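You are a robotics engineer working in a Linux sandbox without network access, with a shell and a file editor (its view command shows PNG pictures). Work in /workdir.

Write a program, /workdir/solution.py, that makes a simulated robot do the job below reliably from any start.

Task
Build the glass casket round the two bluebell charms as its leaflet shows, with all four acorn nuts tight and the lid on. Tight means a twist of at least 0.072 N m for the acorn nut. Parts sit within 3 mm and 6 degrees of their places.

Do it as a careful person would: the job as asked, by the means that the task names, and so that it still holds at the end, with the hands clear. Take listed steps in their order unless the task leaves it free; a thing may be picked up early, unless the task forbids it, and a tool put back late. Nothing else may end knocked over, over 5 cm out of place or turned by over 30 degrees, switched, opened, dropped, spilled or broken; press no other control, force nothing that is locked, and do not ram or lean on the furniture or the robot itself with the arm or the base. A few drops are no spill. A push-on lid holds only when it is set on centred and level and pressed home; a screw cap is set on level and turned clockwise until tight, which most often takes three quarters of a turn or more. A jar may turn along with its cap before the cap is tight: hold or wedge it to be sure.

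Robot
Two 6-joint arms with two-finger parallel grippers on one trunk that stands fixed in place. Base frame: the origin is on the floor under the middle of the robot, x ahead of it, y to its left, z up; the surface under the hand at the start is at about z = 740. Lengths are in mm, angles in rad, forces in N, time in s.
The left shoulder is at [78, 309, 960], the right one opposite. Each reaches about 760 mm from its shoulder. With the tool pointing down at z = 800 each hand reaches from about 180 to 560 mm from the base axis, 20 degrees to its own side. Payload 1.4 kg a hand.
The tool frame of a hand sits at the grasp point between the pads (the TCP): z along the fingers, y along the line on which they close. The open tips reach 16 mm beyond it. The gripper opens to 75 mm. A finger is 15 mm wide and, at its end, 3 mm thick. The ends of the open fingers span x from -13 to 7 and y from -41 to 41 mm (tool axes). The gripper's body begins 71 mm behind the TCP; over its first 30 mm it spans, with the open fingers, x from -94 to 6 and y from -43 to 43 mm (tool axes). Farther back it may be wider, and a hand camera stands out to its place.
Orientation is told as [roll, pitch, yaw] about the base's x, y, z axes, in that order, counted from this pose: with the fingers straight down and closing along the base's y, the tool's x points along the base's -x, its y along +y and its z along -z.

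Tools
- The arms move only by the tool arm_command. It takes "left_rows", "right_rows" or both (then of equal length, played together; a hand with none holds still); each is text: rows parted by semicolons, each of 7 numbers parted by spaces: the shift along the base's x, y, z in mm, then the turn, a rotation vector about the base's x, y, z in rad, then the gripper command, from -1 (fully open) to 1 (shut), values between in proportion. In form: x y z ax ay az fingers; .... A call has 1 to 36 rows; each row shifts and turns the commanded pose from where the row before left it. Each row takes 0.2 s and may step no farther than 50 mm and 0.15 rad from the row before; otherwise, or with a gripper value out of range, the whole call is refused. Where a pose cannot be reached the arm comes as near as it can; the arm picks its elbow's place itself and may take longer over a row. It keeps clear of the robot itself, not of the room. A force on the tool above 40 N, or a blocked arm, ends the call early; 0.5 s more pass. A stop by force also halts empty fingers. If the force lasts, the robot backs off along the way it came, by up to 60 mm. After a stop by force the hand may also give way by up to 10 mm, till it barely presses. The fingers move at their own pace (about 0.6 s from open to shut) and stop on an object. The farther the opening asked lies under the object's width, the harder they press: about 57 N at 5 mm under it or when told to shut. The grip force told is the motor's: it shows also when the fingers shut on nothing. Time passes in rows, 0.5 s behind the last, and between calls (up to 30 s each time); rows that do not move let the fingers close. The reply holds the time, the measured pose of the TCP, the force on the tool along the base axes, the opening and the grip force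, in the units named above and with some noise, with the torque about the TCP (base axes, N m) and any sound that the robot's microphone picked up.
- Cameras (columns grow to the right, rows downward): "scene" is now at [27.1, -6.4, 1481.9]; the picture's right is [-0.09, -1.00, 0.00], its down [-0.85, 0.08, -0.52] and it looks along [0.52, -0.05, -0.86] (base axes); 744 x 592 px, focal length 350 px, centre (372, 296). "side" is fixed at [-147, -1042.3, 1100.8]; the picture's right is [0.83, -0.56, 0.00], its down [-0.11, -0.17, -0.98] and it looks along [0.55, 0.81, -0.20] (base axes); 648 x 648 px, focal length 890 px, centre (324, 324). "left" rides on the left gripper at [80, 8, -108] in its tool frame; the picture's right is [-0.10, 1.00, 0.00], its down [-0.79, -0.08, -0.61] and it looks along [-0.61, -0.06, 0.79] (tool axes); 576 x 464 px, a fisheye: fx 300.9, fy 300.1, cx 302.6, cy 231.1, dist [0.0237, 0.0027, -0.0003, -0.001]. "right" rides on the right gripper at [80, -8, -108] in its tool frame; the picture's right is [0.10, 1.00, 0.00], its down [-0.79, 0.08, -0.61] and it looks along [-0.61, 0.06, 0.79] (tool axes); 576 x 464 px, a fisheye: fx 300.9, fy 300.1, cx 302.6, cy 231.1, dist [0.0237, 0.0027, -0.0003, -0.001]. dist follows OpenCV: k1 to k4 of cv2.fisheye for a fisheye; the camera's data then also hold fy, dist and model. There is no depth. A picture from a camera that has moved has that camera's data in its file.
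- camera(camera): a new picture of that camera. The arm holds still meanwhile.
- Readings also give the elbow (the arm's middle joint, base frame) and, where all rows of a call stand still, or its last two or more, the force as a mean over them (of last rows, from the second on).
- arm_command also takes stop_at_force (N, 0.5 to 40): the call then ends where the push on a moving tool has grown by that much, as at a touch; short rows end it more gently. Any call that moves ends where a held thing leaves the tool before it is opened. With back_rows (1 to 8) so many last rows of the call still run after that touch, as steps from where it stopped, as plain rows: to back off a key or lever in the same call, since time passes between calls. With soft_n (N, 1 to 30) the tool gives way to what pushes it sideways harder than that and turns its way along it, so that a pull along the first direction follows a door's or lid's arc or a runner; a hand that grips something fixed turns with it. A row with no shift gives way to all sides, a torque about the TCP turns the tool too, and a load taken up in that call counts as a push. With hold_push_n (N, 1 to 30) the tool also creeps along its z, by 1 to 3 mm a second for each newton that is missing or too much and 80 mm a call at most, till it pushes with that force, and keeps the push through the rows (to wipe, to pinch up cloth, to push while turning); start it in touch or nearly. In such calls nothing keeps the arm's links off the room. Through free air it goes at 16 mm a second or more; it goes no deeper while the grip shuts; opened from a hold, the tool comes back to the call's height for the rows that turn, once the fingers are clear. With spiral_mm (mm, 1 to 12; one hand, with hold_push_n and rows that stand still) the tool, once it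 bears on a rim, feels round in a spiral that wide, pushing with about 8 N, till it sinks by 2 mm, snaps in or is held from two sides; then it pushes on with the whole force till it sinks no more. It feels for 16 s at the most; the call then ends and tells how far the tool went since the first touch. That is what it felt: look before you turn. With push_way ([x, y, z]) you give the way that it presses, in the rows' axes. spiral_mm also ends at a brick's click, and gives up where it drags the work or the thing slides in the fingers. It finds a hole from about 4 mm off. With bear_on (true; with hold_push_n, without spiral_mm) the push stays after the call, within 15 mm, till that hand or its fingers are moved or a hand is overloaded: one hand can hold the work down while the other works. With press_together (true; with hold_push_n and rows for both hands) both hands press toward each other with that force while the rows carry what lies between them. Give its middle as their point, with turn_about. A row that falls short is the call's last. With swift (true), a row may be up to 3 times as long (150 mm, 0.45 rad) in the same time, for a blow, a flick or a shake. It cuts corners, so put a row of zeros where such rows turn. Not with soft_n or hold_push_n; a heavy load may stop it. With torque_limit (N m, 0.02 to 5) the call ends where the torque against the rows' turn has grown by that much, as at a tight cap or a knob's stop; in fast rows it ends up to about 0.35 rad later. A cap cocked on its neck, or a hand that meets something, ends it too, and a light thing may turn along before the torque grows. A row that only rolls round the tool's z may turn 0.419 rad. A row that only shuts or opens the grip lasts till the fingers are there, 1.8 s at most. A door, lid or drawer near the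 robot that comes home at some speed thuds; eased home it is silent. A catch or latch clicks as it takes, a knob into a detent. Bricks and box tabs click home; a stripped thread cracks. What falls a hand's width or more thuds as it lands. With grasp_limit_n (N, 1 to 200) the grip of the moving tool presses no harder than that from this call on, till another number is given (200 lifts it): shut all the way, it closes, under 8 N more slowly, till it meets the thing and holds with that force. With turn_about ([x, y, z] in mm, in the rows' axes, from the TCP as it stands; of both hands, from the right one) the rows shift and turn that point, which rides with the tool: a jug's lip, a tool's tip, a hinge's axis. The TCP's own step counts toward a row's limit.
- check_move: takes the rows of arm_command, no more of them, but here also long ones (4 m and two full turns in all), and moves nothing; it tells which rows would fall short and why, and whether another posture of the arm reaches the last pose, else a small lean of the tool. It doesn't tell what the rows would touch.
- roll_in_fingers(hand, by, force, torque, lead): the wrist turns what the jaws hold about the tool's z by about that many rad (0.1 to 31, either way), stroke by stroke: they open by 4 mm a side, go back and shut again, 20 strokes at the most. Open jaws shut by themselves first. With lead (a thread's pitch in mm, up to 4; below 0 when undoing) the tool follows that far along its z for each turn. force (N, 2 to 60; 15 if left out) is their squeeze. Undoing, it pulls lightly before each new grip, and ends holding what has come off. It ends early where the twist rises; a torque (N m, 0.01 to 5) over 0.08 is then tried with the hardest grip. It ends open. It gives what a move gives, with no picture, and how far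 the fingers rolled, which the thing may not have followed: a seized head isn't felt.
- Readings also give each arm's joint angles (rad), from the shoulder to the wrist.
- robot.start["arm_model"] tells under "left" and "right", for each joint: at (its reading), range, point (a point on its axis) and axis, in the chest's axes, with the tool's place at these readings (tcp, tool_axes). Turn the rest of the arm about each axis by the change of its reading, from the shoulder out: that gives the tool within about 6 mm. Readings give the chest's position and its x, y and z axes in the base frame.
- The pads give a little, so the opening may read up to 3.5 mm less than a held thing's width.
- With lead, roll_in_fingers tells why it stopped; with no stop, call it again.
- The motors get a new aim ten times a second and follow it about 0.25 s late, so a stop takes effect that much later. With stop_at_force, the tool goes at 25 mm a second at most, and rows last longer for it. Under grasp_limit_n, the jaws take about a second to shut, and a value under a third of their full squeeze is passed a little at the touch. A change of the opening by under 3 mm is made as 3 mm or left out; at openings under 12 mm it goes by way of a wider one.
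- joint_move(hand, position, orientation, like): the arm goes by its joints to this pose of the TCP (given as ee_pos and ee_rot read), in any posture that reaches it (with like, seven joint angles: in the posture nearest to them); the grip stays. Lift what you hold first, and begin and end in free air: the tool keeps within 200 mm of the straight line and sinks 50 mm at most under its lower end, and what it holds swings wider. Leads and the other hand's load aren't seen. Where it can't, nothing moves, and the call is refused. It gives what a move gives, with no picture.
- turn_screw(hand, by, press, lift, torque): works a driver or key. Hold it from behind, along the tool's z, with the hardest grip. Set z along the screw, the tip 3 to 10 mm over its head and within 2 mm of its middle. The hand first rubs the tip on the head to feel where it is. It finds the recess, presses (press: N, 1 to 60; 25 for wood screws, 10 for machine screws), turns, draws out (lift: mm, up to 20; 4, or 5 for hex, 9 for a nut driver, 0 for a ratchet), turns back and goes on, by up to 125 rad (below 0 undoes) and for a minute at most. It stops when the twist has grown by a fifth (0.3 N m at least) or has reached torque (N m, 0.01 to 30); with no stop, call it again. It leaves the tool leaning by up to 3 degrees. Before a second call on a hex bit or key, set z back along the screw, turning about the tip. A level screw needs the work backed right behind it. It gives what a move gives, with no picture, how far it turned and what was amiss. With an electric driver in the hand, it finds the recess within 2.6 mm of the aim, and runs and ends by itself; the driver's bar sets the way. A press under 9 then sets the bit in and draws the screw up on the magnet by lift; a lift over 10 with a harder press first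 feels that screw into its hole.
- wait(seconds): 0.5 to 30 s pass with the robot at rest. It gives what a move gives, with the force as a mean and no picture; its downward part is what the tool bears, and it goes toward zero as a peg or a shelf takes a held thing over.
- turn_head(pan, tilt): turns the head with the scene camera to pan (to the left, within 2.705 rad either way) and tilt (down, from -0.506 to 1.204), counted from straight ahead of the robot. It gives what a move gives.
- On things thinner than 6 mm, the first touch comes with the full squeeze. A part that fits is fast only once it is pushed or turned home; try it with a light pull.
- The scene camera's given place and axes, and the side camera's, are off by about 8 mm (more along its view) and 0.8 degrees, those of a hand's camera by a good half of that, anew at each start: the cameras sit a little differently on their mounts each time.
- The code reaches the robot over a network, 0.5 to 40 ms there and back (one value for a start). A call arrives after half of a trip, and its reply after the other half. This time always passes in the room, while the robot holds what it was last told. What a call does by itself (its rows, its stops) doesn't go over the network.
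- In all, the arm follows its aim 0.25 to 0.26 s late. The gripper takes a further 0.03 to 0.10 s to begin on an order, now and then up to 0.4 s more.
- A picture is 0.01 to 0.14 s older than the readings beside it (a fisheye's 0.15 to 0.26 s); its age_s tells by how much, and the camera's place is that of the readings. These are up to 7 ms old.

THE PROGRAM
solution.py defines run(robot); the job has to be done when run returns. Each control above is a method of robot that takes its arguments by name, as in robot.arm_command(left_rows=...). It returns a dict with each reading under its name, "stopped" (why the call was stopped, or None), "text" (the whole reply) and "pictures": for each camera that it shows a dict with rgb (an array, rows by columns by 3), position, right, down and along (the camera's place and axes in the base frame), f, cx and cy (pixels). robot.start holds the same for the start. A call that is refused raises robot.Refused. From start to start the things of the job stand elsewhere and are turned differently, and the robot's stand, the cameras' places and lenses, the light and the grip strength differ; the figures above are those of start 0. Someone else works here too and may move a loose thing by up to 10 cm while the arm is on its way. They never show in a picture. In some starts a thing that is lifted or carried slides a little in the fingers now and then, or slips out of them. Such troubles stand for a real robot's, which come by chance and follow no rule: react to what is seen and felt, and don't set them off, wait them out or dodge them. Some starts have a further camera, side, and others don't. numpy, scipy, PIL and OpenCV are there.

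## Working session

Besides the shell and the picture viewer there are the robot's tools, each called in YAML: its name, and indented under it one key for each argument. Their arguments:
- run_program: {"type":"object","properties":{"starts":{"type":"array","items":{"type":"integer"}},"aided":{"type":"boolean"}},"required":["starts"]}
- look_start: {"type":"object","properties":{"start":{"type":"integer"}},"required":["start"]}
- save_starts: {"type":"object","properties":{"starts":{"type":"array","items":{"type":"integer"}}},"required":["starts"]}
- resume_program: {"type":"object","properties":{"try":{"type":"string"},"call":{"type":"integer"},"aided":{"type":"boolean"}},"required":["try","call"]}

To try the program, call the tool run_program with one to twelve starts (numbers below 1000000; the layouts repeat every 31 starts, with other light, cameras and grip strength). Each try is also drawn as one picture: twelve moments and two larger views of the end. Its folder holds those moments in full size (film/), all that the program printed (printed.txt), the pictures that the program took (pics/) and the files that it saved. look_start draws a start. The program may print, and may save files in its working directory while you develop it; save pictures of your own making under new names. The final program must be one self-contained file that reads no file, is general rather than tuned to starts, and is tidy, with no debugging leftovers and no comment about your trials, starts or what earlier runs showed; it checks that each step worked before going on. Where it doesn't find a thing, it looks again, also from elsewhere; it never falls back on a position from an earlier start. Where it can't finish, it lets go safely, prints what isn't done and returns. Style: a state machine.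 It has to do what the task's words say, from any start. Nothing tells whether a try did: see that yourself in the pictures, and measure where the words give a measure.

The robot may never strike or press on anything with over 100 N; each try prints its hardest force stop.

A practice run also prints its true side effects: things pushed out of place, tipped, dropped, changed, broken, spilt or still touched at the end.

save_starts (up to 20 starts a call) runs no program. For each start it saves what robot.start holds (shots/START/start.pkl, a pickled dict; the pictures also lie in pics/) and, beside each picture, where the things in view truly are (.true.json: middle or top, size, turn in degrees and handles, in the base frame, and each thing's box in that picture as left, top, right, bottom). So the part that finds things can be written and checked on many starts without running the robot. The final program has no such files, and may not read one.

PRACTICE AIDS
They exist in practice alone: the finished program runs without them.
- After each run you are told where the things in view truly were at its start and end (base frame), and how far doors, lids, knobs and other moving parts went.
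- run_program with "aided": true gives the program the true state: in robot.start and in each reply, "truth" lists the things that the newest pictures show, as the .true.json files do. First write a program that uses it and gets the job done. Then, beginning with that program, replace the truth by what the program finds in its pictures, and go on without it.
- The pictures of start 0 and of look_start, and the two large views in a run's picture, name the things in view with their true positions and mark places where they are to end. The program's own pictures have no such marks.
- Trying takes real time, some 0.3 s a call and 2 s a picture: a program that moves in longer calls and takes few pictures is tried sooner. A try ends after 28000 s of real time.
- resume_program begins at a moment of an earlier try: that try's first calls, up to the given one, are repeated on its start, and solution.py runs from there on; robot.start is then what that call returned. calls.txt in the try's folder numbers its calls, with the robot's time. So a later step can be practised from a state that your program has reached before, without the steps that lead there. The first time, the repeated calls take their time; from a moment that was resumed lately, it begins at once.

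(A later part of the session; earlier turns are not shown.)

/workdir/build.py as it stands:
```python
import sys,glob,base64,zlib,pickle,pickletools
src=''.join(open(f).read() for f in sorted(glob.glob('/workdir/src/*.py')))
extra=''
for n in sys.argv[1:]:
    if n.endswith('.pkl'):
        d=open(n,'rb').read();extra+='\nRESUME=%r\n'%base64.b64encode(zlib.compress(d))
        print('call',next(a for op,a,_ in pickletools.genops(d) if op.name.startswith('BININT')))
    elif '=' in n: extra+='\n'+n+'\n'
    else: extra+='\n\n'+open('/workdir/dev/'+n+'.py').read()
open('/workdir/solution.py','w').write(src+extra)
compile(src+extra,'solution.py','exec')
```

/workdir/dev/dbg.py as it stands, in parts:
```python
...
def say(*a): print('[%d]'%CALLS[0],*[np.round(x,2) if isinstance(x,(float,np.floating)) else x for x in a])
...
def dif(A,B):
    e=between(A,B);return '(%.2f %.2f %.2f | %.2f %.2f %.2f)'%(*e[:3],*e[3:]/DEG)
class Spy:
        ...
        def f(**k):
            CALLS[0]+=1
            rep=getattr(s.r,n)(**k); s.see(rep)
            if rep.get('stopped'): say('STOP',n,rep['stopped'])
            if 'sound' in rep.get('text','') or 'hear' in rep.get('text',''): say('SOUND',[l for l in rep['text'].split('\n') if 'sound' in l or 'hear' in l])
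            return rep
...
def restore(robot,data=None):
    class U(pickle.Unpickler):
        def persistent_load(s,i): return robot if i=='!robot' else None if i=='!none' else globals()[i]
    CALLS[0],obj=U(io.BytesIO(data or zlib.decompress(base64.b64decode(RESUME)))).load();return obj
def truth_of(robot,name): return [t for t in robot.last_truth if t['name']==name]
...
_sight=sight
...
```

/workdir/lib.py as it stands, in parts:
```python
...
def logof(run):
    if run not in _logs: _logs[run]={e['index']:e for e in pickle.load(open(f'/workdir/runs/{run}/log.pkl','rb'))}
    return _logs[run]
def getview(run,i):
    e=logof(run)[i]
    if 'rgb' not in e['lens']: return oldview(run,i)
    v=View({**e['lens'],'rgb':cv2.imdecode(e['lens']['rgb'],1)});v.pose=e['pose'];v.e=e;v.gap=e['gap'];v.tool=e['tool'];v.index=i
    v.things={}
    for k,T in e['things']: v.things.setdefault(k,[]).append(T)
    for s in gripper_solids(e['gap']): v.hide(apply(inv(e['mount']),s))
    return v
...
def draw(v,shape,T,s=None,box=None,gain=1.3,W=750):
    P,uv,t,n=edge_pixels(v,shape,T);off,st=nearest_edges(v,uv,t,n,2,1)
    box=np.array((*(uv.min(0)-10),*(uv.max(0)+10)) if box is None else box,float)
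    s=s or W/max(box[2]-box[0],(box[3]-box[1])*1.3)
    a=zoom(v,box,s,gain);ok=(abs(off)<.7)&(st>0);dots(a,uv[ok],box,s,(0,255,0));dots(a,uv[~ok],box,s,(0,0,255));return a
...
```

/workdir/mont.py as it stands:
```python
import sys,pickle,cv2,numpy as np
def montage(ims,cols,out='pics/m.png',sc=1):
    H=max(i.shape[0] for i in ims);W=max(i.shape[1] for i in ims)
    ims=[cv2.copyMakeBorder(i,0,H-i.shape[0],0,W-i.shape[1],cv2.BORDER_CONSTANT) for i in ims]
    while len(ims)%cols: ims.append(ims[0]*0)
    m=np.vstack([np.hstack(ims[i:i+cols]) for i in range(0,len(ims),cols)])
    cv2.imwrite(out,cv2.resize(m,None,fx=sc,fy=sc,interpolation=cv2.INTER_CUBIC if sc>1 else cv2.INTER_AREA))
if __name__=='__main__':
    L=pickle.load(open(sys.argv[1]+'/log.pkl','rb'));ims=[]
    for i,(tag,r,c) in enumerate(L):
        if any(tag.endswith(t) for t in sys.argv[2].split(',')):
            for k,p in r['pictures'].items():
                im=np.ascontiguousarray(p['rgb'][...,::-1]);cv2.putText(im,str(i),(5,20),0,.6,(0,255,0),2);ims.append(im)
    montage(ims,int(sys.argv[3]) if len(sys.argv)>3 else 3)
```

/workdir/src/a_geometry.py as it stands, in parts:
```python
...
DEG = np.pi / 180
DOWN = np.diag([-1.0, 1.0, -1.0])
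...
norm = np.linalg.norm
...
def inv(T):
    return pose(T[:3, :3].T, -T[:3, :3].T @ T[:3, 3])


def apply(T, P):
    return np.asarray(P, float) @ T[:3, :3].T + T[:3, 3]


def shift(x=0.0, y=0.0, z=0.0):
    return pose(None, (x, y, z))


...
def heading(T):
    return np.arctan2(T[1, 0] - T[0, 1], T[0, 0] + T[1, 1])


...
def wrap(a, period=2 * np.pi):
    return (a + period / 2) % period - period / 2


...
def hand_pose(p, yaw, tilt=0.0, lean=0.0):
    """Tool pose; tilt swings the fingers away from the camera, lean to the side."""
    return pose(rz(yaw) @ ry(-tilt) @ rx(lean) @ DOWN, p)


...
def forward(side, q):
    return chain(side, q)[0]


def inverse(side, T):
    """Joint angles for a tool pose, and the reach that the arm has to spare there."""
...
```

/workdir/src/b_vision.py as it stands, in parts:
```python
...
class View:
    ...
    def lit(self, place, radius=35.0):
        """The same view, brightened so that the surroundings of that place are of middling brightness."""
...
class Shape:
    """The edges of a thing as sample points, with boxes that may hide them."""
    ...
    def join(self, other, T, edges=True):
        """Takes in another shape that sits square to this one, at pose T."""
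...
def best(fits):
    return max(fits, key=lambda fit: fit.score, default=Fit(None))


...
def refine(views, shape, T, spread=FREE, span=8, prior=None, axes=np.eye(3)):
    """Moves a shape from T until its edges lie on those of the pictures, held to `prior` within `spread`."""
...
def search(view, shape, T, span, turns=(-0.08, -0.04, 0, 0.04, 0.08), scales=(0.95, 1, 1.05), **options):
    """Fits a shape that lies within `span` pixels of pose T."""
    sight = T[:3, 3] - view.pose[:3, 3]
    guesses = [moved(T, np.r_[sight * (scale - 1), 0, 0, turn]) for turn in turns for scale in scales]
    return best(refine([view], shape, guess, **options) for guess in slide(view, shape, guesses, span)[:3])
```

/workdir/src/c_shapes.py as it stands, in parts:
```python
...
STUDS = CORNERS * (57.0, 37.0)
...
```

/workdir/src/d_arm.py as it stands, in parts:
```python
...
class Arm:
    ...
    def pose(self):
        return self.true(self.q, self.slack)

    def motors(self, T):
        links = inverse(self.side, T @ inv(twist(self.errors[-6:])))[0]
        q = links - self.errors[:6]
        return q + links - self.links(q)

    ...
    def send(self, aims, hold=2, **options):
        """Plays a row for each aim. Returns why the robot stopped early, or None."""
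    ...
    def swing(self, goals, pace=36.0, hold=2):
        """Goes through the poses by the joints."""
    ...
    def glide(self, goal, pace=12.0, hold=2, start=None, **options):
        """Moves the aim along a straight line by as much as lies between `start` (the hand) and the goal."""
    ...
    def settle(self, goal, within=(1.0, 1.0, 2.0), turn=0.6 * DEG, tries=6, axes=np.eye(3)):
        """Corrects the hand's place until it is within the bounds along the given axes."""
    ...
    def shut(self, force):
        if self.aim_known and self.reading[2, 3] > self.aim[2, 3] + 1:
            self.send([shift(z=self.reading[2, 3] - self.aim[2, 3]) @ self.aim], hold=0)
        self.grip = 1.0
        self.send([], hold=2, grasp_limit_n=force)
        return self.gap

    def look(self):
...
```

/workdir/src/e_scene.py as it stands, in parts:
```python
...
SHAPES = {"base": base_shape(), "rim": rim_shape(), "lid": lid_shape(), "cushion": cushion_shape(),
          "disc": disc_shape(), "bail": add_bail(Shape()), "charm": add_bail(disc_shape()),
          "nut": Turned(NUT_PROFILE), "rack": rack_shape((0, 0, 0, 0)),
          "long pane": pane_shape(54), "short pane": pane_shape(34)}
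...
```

resume_program:
  try: "026_start3"
  call: 487
  aided: true

```text
start 3: the program ran to its end; ended at 841 s after 67 calls; force stops 0; side effects: none; picture: runs/027_start3/film.png
truly, at the start (base frame, mm): casket base middle [569.0, 60.0, 773.0], turned 93.0 degrees; velvet cushion middle [460.0, 72.0, 746.0], turned 80.0 degrees; bluebell charm middle [715.0, -251.0, 746.0], turned 82.0 degrees; bluebell charm middle [660.0, -382.0, 746.0], turned 86.0 degrees; long pane middle [509.0, 225.0, 771.0], turned -100.0 degrees; short pane middle [462.0, 233.0, 771.0], turned -100.0 degrees; long pane middle [414.0, 241.0, 771.0], turned -100.0 degrees; short pane middle [367.0, 249.0, 771.0], turned -100.0 degrees; casket rim middle [586.0, -115.0, 759.0], turned -81.0 degrees; casket lid middle [398.0, -65.0, 753.0], turned 165.0 degrees; acorn nut middle [422.0, -248.0, 754.0], turned 59.0 degrees; acorn nut middle [353.0, -335.0, 747.0], turned 147.0 degrees; acorn nut middle [492.0, -306.0, 746.0], turned -142.0 degrees; acorn nut middle [530.0, -209.0, 749.0], turned 82.0 degrees; acorn board middle [514.0, -260.0, 744.0], turned -92.0 degrees; fluted bead middle [460.0, -395.0, 752.0], turned 0.0 degrees
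truly, at the end (base frame, mm): casket base middle [365.0, 69.0, 773.0], turned 95.0 degrees; velvet cushion middle [364.0, 69.0, 758.0], turned -85.0 degrees; bluebell charm middle [715.0, -251.0, 746.0], turned 82.0 degrees; bluebell charm middle [660.0, -382.0, 746.0], turned 86.0 degrees; long pane middle [402.0, 73.0, 775.0], turned -85.0 degrees; short pane middle [370.0, 13.0, 775.0], turned 5.0 degrees; long pane middle [329.0, 66.0, 775.0], turned -85.0 degrees; short pane middle [360.0, 127.0, 775.0], turned 5.0 degrees; casket rim middle [366.0, 69.0, 800.0], turned -85.0 degrees; casket lid middle [398.0, -65.0, 753.0], turned 165.0 degrees; acorn nut middle [422.0, -248.0, 754.0], turned 59.0 degrees; acorn nut middle [333.0, 9.0, 811.0], turned -76.0 degrees; acorn nut middle [492.0, -306.0, 746.0], turned -142.0 degrees; acorn nut middle [530.0, -209.0, 749.0], turned 82.0 degrees; pane board middle [438.0, 237.0, 750.0], turned -99.0 degrees; rim board middle [586.0, -115.0, 748.0], turned -81.0 degrees
[491] stroke 0 base moved (0.60 -0.70 0.32 | 0.00 0.00 0.11) [331.0, 11.0, 812.0] 44.0 93.0
[491] CHECKPOINT s0
[495] gap 12.3 (-0.64 -0.08 -1.22 | -0.14 -0.08 0.22)
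[[ 0.03  0.18  0.28 -0.66 -0.77  5.35 -3.   -3.3   2.5 ]
 [-0.02  0.18  0.47 -2.28 -0.32  5.67  0.4   1.2   2.6 ]
 [ 0.04  0.39  0.67 -2.98 -0.39  5.25 -1.3  -1.    0.5 ]
 [ 0.03  0.48  0.86 -3.54  0.28  4.69  1.2   0.    1.4 ]
 [ 0.04  0.49  0.68 -3.3   0.83  4.25  1.2   0.7   1.8 ]
 [ 0.03  0.34  0.44 -3.48  1.98  3.79 -0.5   0.8   3.  ]]
[506] stroke 1 base moved (-0.70 -0.27 -0.04 | 0.00 0.00 0.56) [331.0, 10.0, 811.0] 179.0 94.0
[506] CHECKPOINT s1
[511] gap 12.2 (-0.20 -0.44 0.20 | -0.02 -0.11 -0.15)
[[-0.01  0.01  0.1  -0.37 -1.67  6.88 -1.1  -1.6   0.7 ]
 [ 0.02  0.25  0.58 -2.27 -1.21  6.82 -1.3  -2.3   0.9 ]
 [ 0.01  0.34  0.68 -3.14 -0.94  6.24 -0.8   1.5   2.9 ]
 [ 0.04  0.44  0.73 -3.68 -0.21  5.92  0.7   2.    2.6 ]
 [ 0.04  0.37  0.68 -3.55  0.86  5.3   1.1   1.1   2.3 ]
 [ 0.05  0.92  1.06 -3.23  2.09  5.05  0.    0.3   3.  ]]
[522] stroke 2 base moved (0.02 -0.86 -0.18 | 0.00 0.00 0.22) [331.0, 9.0, 811.0] -46.0 94.0
[522] CHECKPOINT s2
[527] gap 12.2 (0.29 1.08 0.13 | -0.06 0.01 0.36)
[[ 0.03  0.49  0.57 -0.49 -0.7   6.4  -2.4  -1.5   2.4 ]
 [ 0.05  0.7   1.1  -2.3   0.68  6.15 -0.7  -1.    2.4 ]
 [ 0.05  0.93  1.35 -2.49  1.38  5.04 -0.9  -0.9   1.4 ]
 [ 0.06  0.8   1.07 -1.48  1.48  4.81  0.5   1.7   2.2 ]
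 [ 0.03  0.7   1.07 -3.9   1.76  4.29  0.8   0.9   1.9 ]
 [ 0.04  0.97  1.07 -3.47  2.85  4.35  0.    0.2   2.7 ]]
[538] stroke 3 base moved (0.69 0.81 -0.19 | 0.00 0.00 0.68) [332.0, 9.0, 811.0] -71.0 95.0
[538] CHECKPOINT s3
[543] gap 12.2 (0.68 0.63 -0.31 | 0.18 0.06 -0.32)
[[ 0.04  0.62  0.69 -0.43 -0.76  6.52 -0.2  -0.8   2.1 ]
 [ 0.09  0.64  1.1  -2.17  0.52  5.71 -0.1  -0.1   2.2 ]
 [ 0.04  0.44  0.73 -3.01  0.06  5.12 -0.9   0.1   1.  ]
 [ 0.07  0.71  1.08 -3.93  0.62  4.77  2.8   2.    3.3 ]
 [ 0.04  0.73  1.14 -4.6   1.86  4.48 -1.1  -1.    1.2 ]
 [ 0.05  1.17  1.23 -2.95  2.09  4.46  0.1   0.9   4.  ]]
[554] stroke 4 base moved (0.53 -0.14 0.28 | 0.00 0.00 0.46) [333.0, 9.0, 811.0] -76.0 95.0
[554] CHECKPOINT s4
[554] real time 179.99
```

```bash
cd /workdir; cat > dev/x13.py <<'E'
@guarded
def run(robot):
    w,nut,a,c,z,lo,hi,stud=restore(robot);B=w.base
    def at(c,yaw,z): return hand_pose((0,0,0),yaw)@shift(-1,0,0)+np.pad(np.array([[c[0]],[c[1]],[z]]),((0,1),(3,0)))
    def tq(): return np.round(w.reply[a.name+'_wrist_torque'][2],3)
    def turn(c,y0,y1,z,parts=3):
        out=[]
        for ys in np.array_split(np.linspace(y0,y1,int(abs(y1-y0)/.135)+2)[1:],parts):
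            a.send([forward(a.side,a.motors(at(c,y,z))) for y in ys],hold=2)
            p=apply(a.pose,(1,0,0));out.append((tq(),(inverse(a.side,a.aim)[0][5]-a.q[5])/DEG,wrap(heading(a.pose@pose(DOWN))-ys[-1])/DEG,*(p-(*c[:2],z)),*a.force))
        return np.array(out)
    lo=hi-70*DEG
    for k,F in enumerate((20,30,45,200)):
        c=apply(B.pose,stud);z=c[2]+2.5+16.8
        a.glide(at(c,hi,z+2),hold=1);a.settle(at(c,hi,z),(1.5,1.5,1.2),1*DEG,3);say('gap',a.shut(F),w.reply['right_grip_force'],dif(at(c,hi,z),a.pose))
        a.send([forward(a.side,a.motors(at(c,hi,z-7)))],hold=0)
        print(turn(c,hi,lo,z-7,5))
        a.grip=1-24/37.5;a.send([forward(a.side,a.motors(at(c,lo,z-2)))],hold=3)
        a.swing([at(c,lo,z+22)],hold=0);turn(c,lo,hi,z+22,1)
        v=a.look();old=B.pose;B.anchor=None;_sight(w,v,B,60)
        tr=min(truth_of(robot,'acorn nut'),key=lambda t:-t['centre'][2]);by=truth_of(robot,'casket base')[0]['yaw']
        say('F',F,'base moved',dif(old,B.pose),tr['centre'],tr['yaw'],by,'rel',tr['yaw']-by)
        if abs(wrap(by*DEG-heading(B.pose),np.pi))>.1: break
E
python3 build.py dbg x13 runs/027_start3/ck_s4.pkl QUIET=True
```

```text
call 554
```

resume_program:
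  try: "027_start3"
  call: 554
  aided: true

```text
start 3: the program ran to its end; ended at 859 s after 14 calls; force stops 0; side effects: none; picture: runs/028_start3/film.png
truly, at the start (base frame, mm): casket base middle [569.0, 60.0, 773.0], turned 93.0 degrees; velvet cushion middle [460.0, 72.0, 746.0], turned 80.0 degrees; bluebell charm middle [715.0, -251.0, 746.0], turned 82.0 degrees; bluebell charm middle [660.0, -382.0, 746.0], turned 86.0 degrees; long pane middle [509.0, 225.0, 771.0], turned -100.0 degrees; short pane middle [462.0, 233.0, 771.0], turned -100.0 degrees; long pane middle [414.0, 241.0, 771.0], turned -100.0 degrees; short pane middle [367.0, 249.0, 771.0], turned -100.0 degrees; casket rim middle [586.0, -115.0, 759.0], turned -81.0 degrees; casket lid middle [398.0, -65.0, 753.0], turned 165.0 degrees; acorn nut middle [422.0, -248.0, 754.0], turned 59.0 degrees; acorn nut middle [353.0, -335.0, 747.0], turned 147.0 degrees; acorn nut middle [492.0, -306.0, 746.0], turned -142.0 degrees; acorn nut middle [530.0, -209.0, 749.0], turned 82.0 degrees; acorn board middle [514.0, -260.0, 744.0], turned -92.0 degrees; fluted bead middle [460.0, -395.0, 752.0], turned 0.0 degrees
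truly, at the end (base frame, mm): casket base middle [387.0, 53.0, 773.0], turned 70.0 degrees; velvet cushion middle [387.0, 53.0, 758.0], turned -110.0 degrees; bluebell charm middle [715.0, -251.0, 746.0], turned 82.0 degrees; bluebell charm middle [660.0, -382.0, 746.0], turned 86.0 degrees; long pane middle [422.0, 40.0, 775.0], turned -110.0 degrees; short pane middle [368.0, -1.0, 775.0], turned -20.0 degrees; long pane middle [353.0, 65.0, 775.0], turned -110.0 degrees; short pane middle [407.0, 107.0, 775.0], turned -20.0 degrees; casket rim middle [388.0, 52.0, 800.0], turned -109.0 degrees; casket lid middle [398.0, -65.0, 753.0], turned 165.0 degrees; acorn nut middle [422.0, -248.0, 754.0], turned 59.0 degrees; acorn nut middle [333.0, 11.0, 811.0], turned -101.0 degrees; acorn nut middle [492.0, -306.0, 746.0], turned -142.0 degrees; acorn nut middle [530.0, -209.0, 749.0], turned 82.0 degrees; pane board middle [438.0, 237.0, 750.0], turned -99.0 degrees; rim board middle [586.0, -115.0, 748.0], turned -81.0 degrees
[558] gap 11.8 16.4 (-0.08 0.68 -0.70 | 0.19 0.04 0.48)
[[ 0.03  0.68  0.64  0.71 -0.63  5.99 -1.7  -2.6   2.1 ]
 [ 0.02  0.6   0.49  0.33 -1.27  5.89 -0.5  -1.    1.4 ]
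 [ 0.13  0.45  0.62 -0.71 -0.6   6.03 -1.8  -1.1   1.8 ]
 [ 0.08  0.79  1.34 -2.5   1.78  5.94 -0.7  -0.2   2.4 ]
 [ 0.13  0.65  1.24 -2.43  2.65  6.15  1.5   1.8   1.8 ]]
[568] F 20 base moved (0.00 0.00 0.00 | 0.00 0.00 0.00) [333.0, 11.0, 811.0] -101.0 70.0 rel -171.0
[568] real time 25.79
```

```bash
cd /workdir
python3 - <<'E'
from lib import *
ims=[]
for r in('026_start3','027_start3'):
  for i in logof(r):
    v=getview(r,i);B=v.things['base'][0]
    sh=Shape().join(SHAPES['base'],np.eye(4)).join(SHAPES['rim'],shift(z=58));B=search(v,sh,B,12).pose
    st=min(STUDS,key=lambda s:norm(apply(B,(*s,62))-v.tool[:3,3]));out=[]
    for s in (st,STUDS[norm(STUDS-st,axis=1).argsort()[1]]):
        w=v.lit(apply(B,(*s,62)),12)
        fs=[refine([w],SHAPES['nut'],B@shift(*s,62+z),(.15,.15,1,.001,.001,.001),2) for z in(0,1.5,3,4.5)];f=best(fs)
        out+=[round(f.score,2),f.count,np.round(apply(inv(B),f.pose[:3,3])-(*s,62),2)]
        if s is st and len(ims)<12: ims.append(draw(w,SHAPES['nut'],f.pose,W=400))
    print(i,out,min([t for t in v.e['truth'] if 'nut' in t['name']],key=lambda t:-t['centre'][2])['centre'][2]-811)
montage(ims,6)
E
```

```text
403 [np.float64(0.28), 48, array([-0.23,  0.04,  4.51]), np.float64(0.18), 48, array([-0.1 , -0.19,  4.57])] 4.0
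417 [np.float64(0.34), 48, array([-0.11, -0.01,  4.49]), np.float64(0.22), 48, array([-0.14, -0.24,  4.19])] 3.0
430 [np.float64(0.25), 48, array([-0.12,  0.03,  3.12]), np.float64(0.2), 48, array([-0.08, -0.13,  4.95])] 3.0
442 [np.float64(0.31), 48, array([-0.18,  0.08,  5.7 ]), np.float64(0.23), 48, array([-0.13, -0.06,  4.94])] 3.0
454 [np.float64(0.25), 48, array([0.03, 0.05, 5.58]), np.float64(0.2), 48, array([-0.13, -0.08,  4.91])] 2.0
467 [np.float64(0.35), 48, array([0.05, 0.03, 3.7 ]), np.float64(0.19), 48, array([-0.12, -0.18,  1.46])] 2.0
479 [np.float64(0.35), 48, array([ 0.07, -0.03,  4.67]), np.float64(0.19), 48, array([-0.13, -0.19,  2.72])] 1.0
491 [np.float64(0.25), 48, array([-0.26,  0.03,  3.03]), np.float64(0.22), 48, array([-0.16, -0.07,  4.77])] 1.0
506 [np.float64(0.42), 48, array([-0.09, -0.02,  3.17]), np.float64(0.21), 48, array([-0.08, -0.22,  4.43])] 0.0
522 [np.float64(0.39), 48, array([ 0.01, -0.  ,  3.81]), np.float64(0.21), 48, array([-0.05, -0.12,  4.95])] 0.0
538 [np.float64(0.43), 48, array([-0.02, -0.03,  3.27]), np.float64(0.24), 48, array([-0.03, -0.11,  4.56])] 0.0
554 [np.float64(0.4), 48, array([-0.  , -0.05,  3.14]), np.float64(0.23), 48, array([-0.02, -0.15,  4.83])] 0.0
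```

View /workdir/pics/m.png

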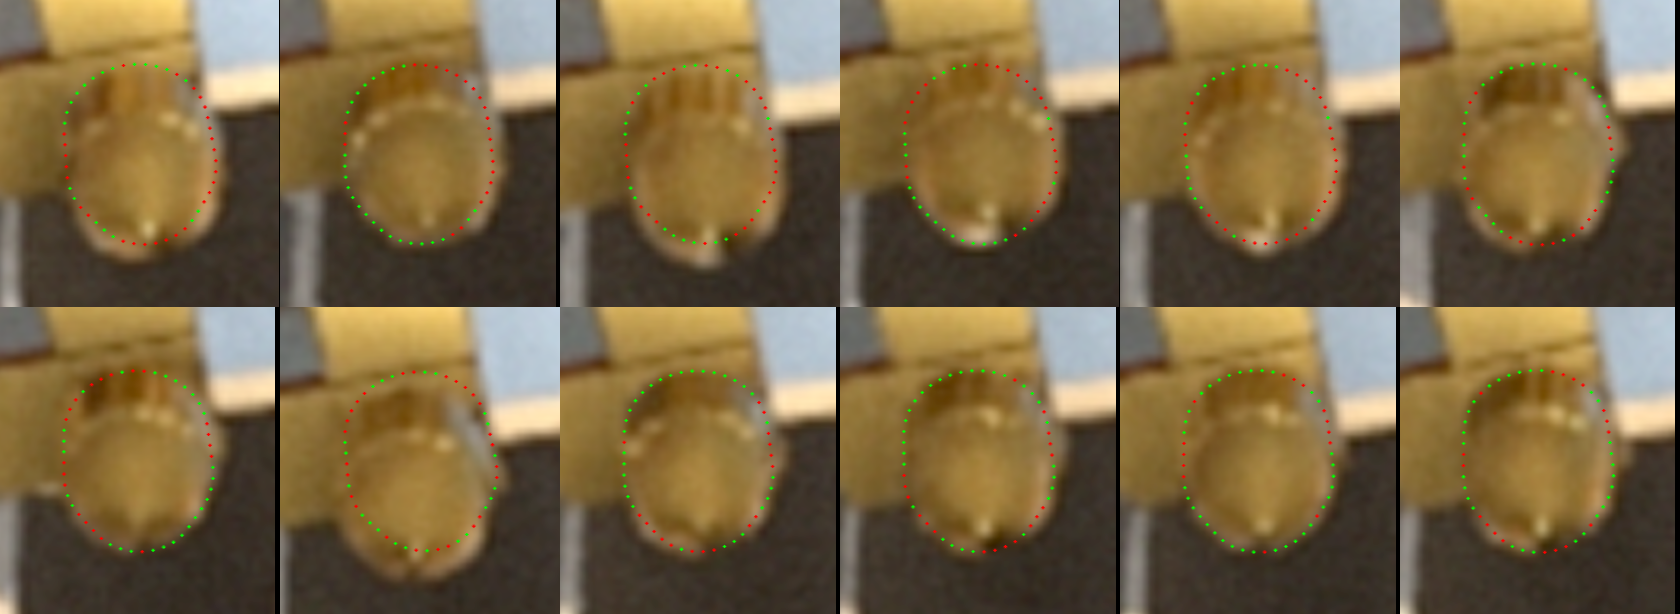

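```bash
cd /workdir; ls; wc -l src/*.py dev/*.py lib.py build.py; cat build.py ed.py
```

```text
an4.py
an5.py
build.py
bund.py
cal1.py
cal2.py
cal3.py
crop.py
dev
ed.py
g_base.pkl
g_base.py
g_fing.pkl
g_fing.py
g_rest.py
kin.py
lib.py
lst.py
mont.py
pics
runs
shots
show.py
solution.py
src
start0
t.py
zoff.py
   164 src/a_geometry.py
   297 src/b_vision.py
   168 src/c_shapes.py
   276 src/d_arm.py
   207 src/e_scene.py
    48 src/f_sight.py
   101 src/f_small.py
   169 src/g_handling.py
   196 src/h_worker.py
    79 dev/base0.py
    75 dev/dbg.py
    19 dev/e1.py
    47 dev/e2.py
    37 dev/e3.py
    13 dev/e4.py
    32 dev/e5.py
    17 dev/e6.py
   118 dev/fit0.py
    44 dev/vis0.py
    33 dev/x1.py
    15 dev/x10.py
    23 dev/x11.py
    27 dev/x12.py
    23 dev/x13.py
    24 dev/x2.py
    28 dev/x3.py
    27 dev/x4.py
     8 dev/x5.py
    13 dev/x6.py
    23 dev/x7.py
    20 dev/x8.py
    26 dev/x9.py
    70 lib.py
    11 build.py
  2478 total
import sys,glob,base64,zlib,pickle,pickletools
src=''.join(open(f).read() for f in sorted(glob.glob('/workdir/src/*.py')))
extra=''
for n in sys.argv[1:]:
    if n.endswith('.pkl'):
        d=open(n,'rb').read();extra+='\nRESUME=%r\n'%base64.b64encode(zlib.compress(d))
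        print('call',next(a for op,a,_ in pickletools.genops(d) if op.name.startswith('BININT')))
    elif '=' in n: extra+='\n'+n+'\n'
    else: extra+='\n\n'+open('/workdir/dev/'+n+'.py').read()
open('/workdir/solution.py','w').write(src+extra)
compile(src+extra,'solution.py','exec')
def sub(f,a,b,n=1):
    f='/workdir/'+f;s=open(f).read();assert s.count(a)>=1,(f,a);assert n==0 or s.count(a)==n,(f,a,s.count(a));open(f,'w').write(s.replace(a,b))
```

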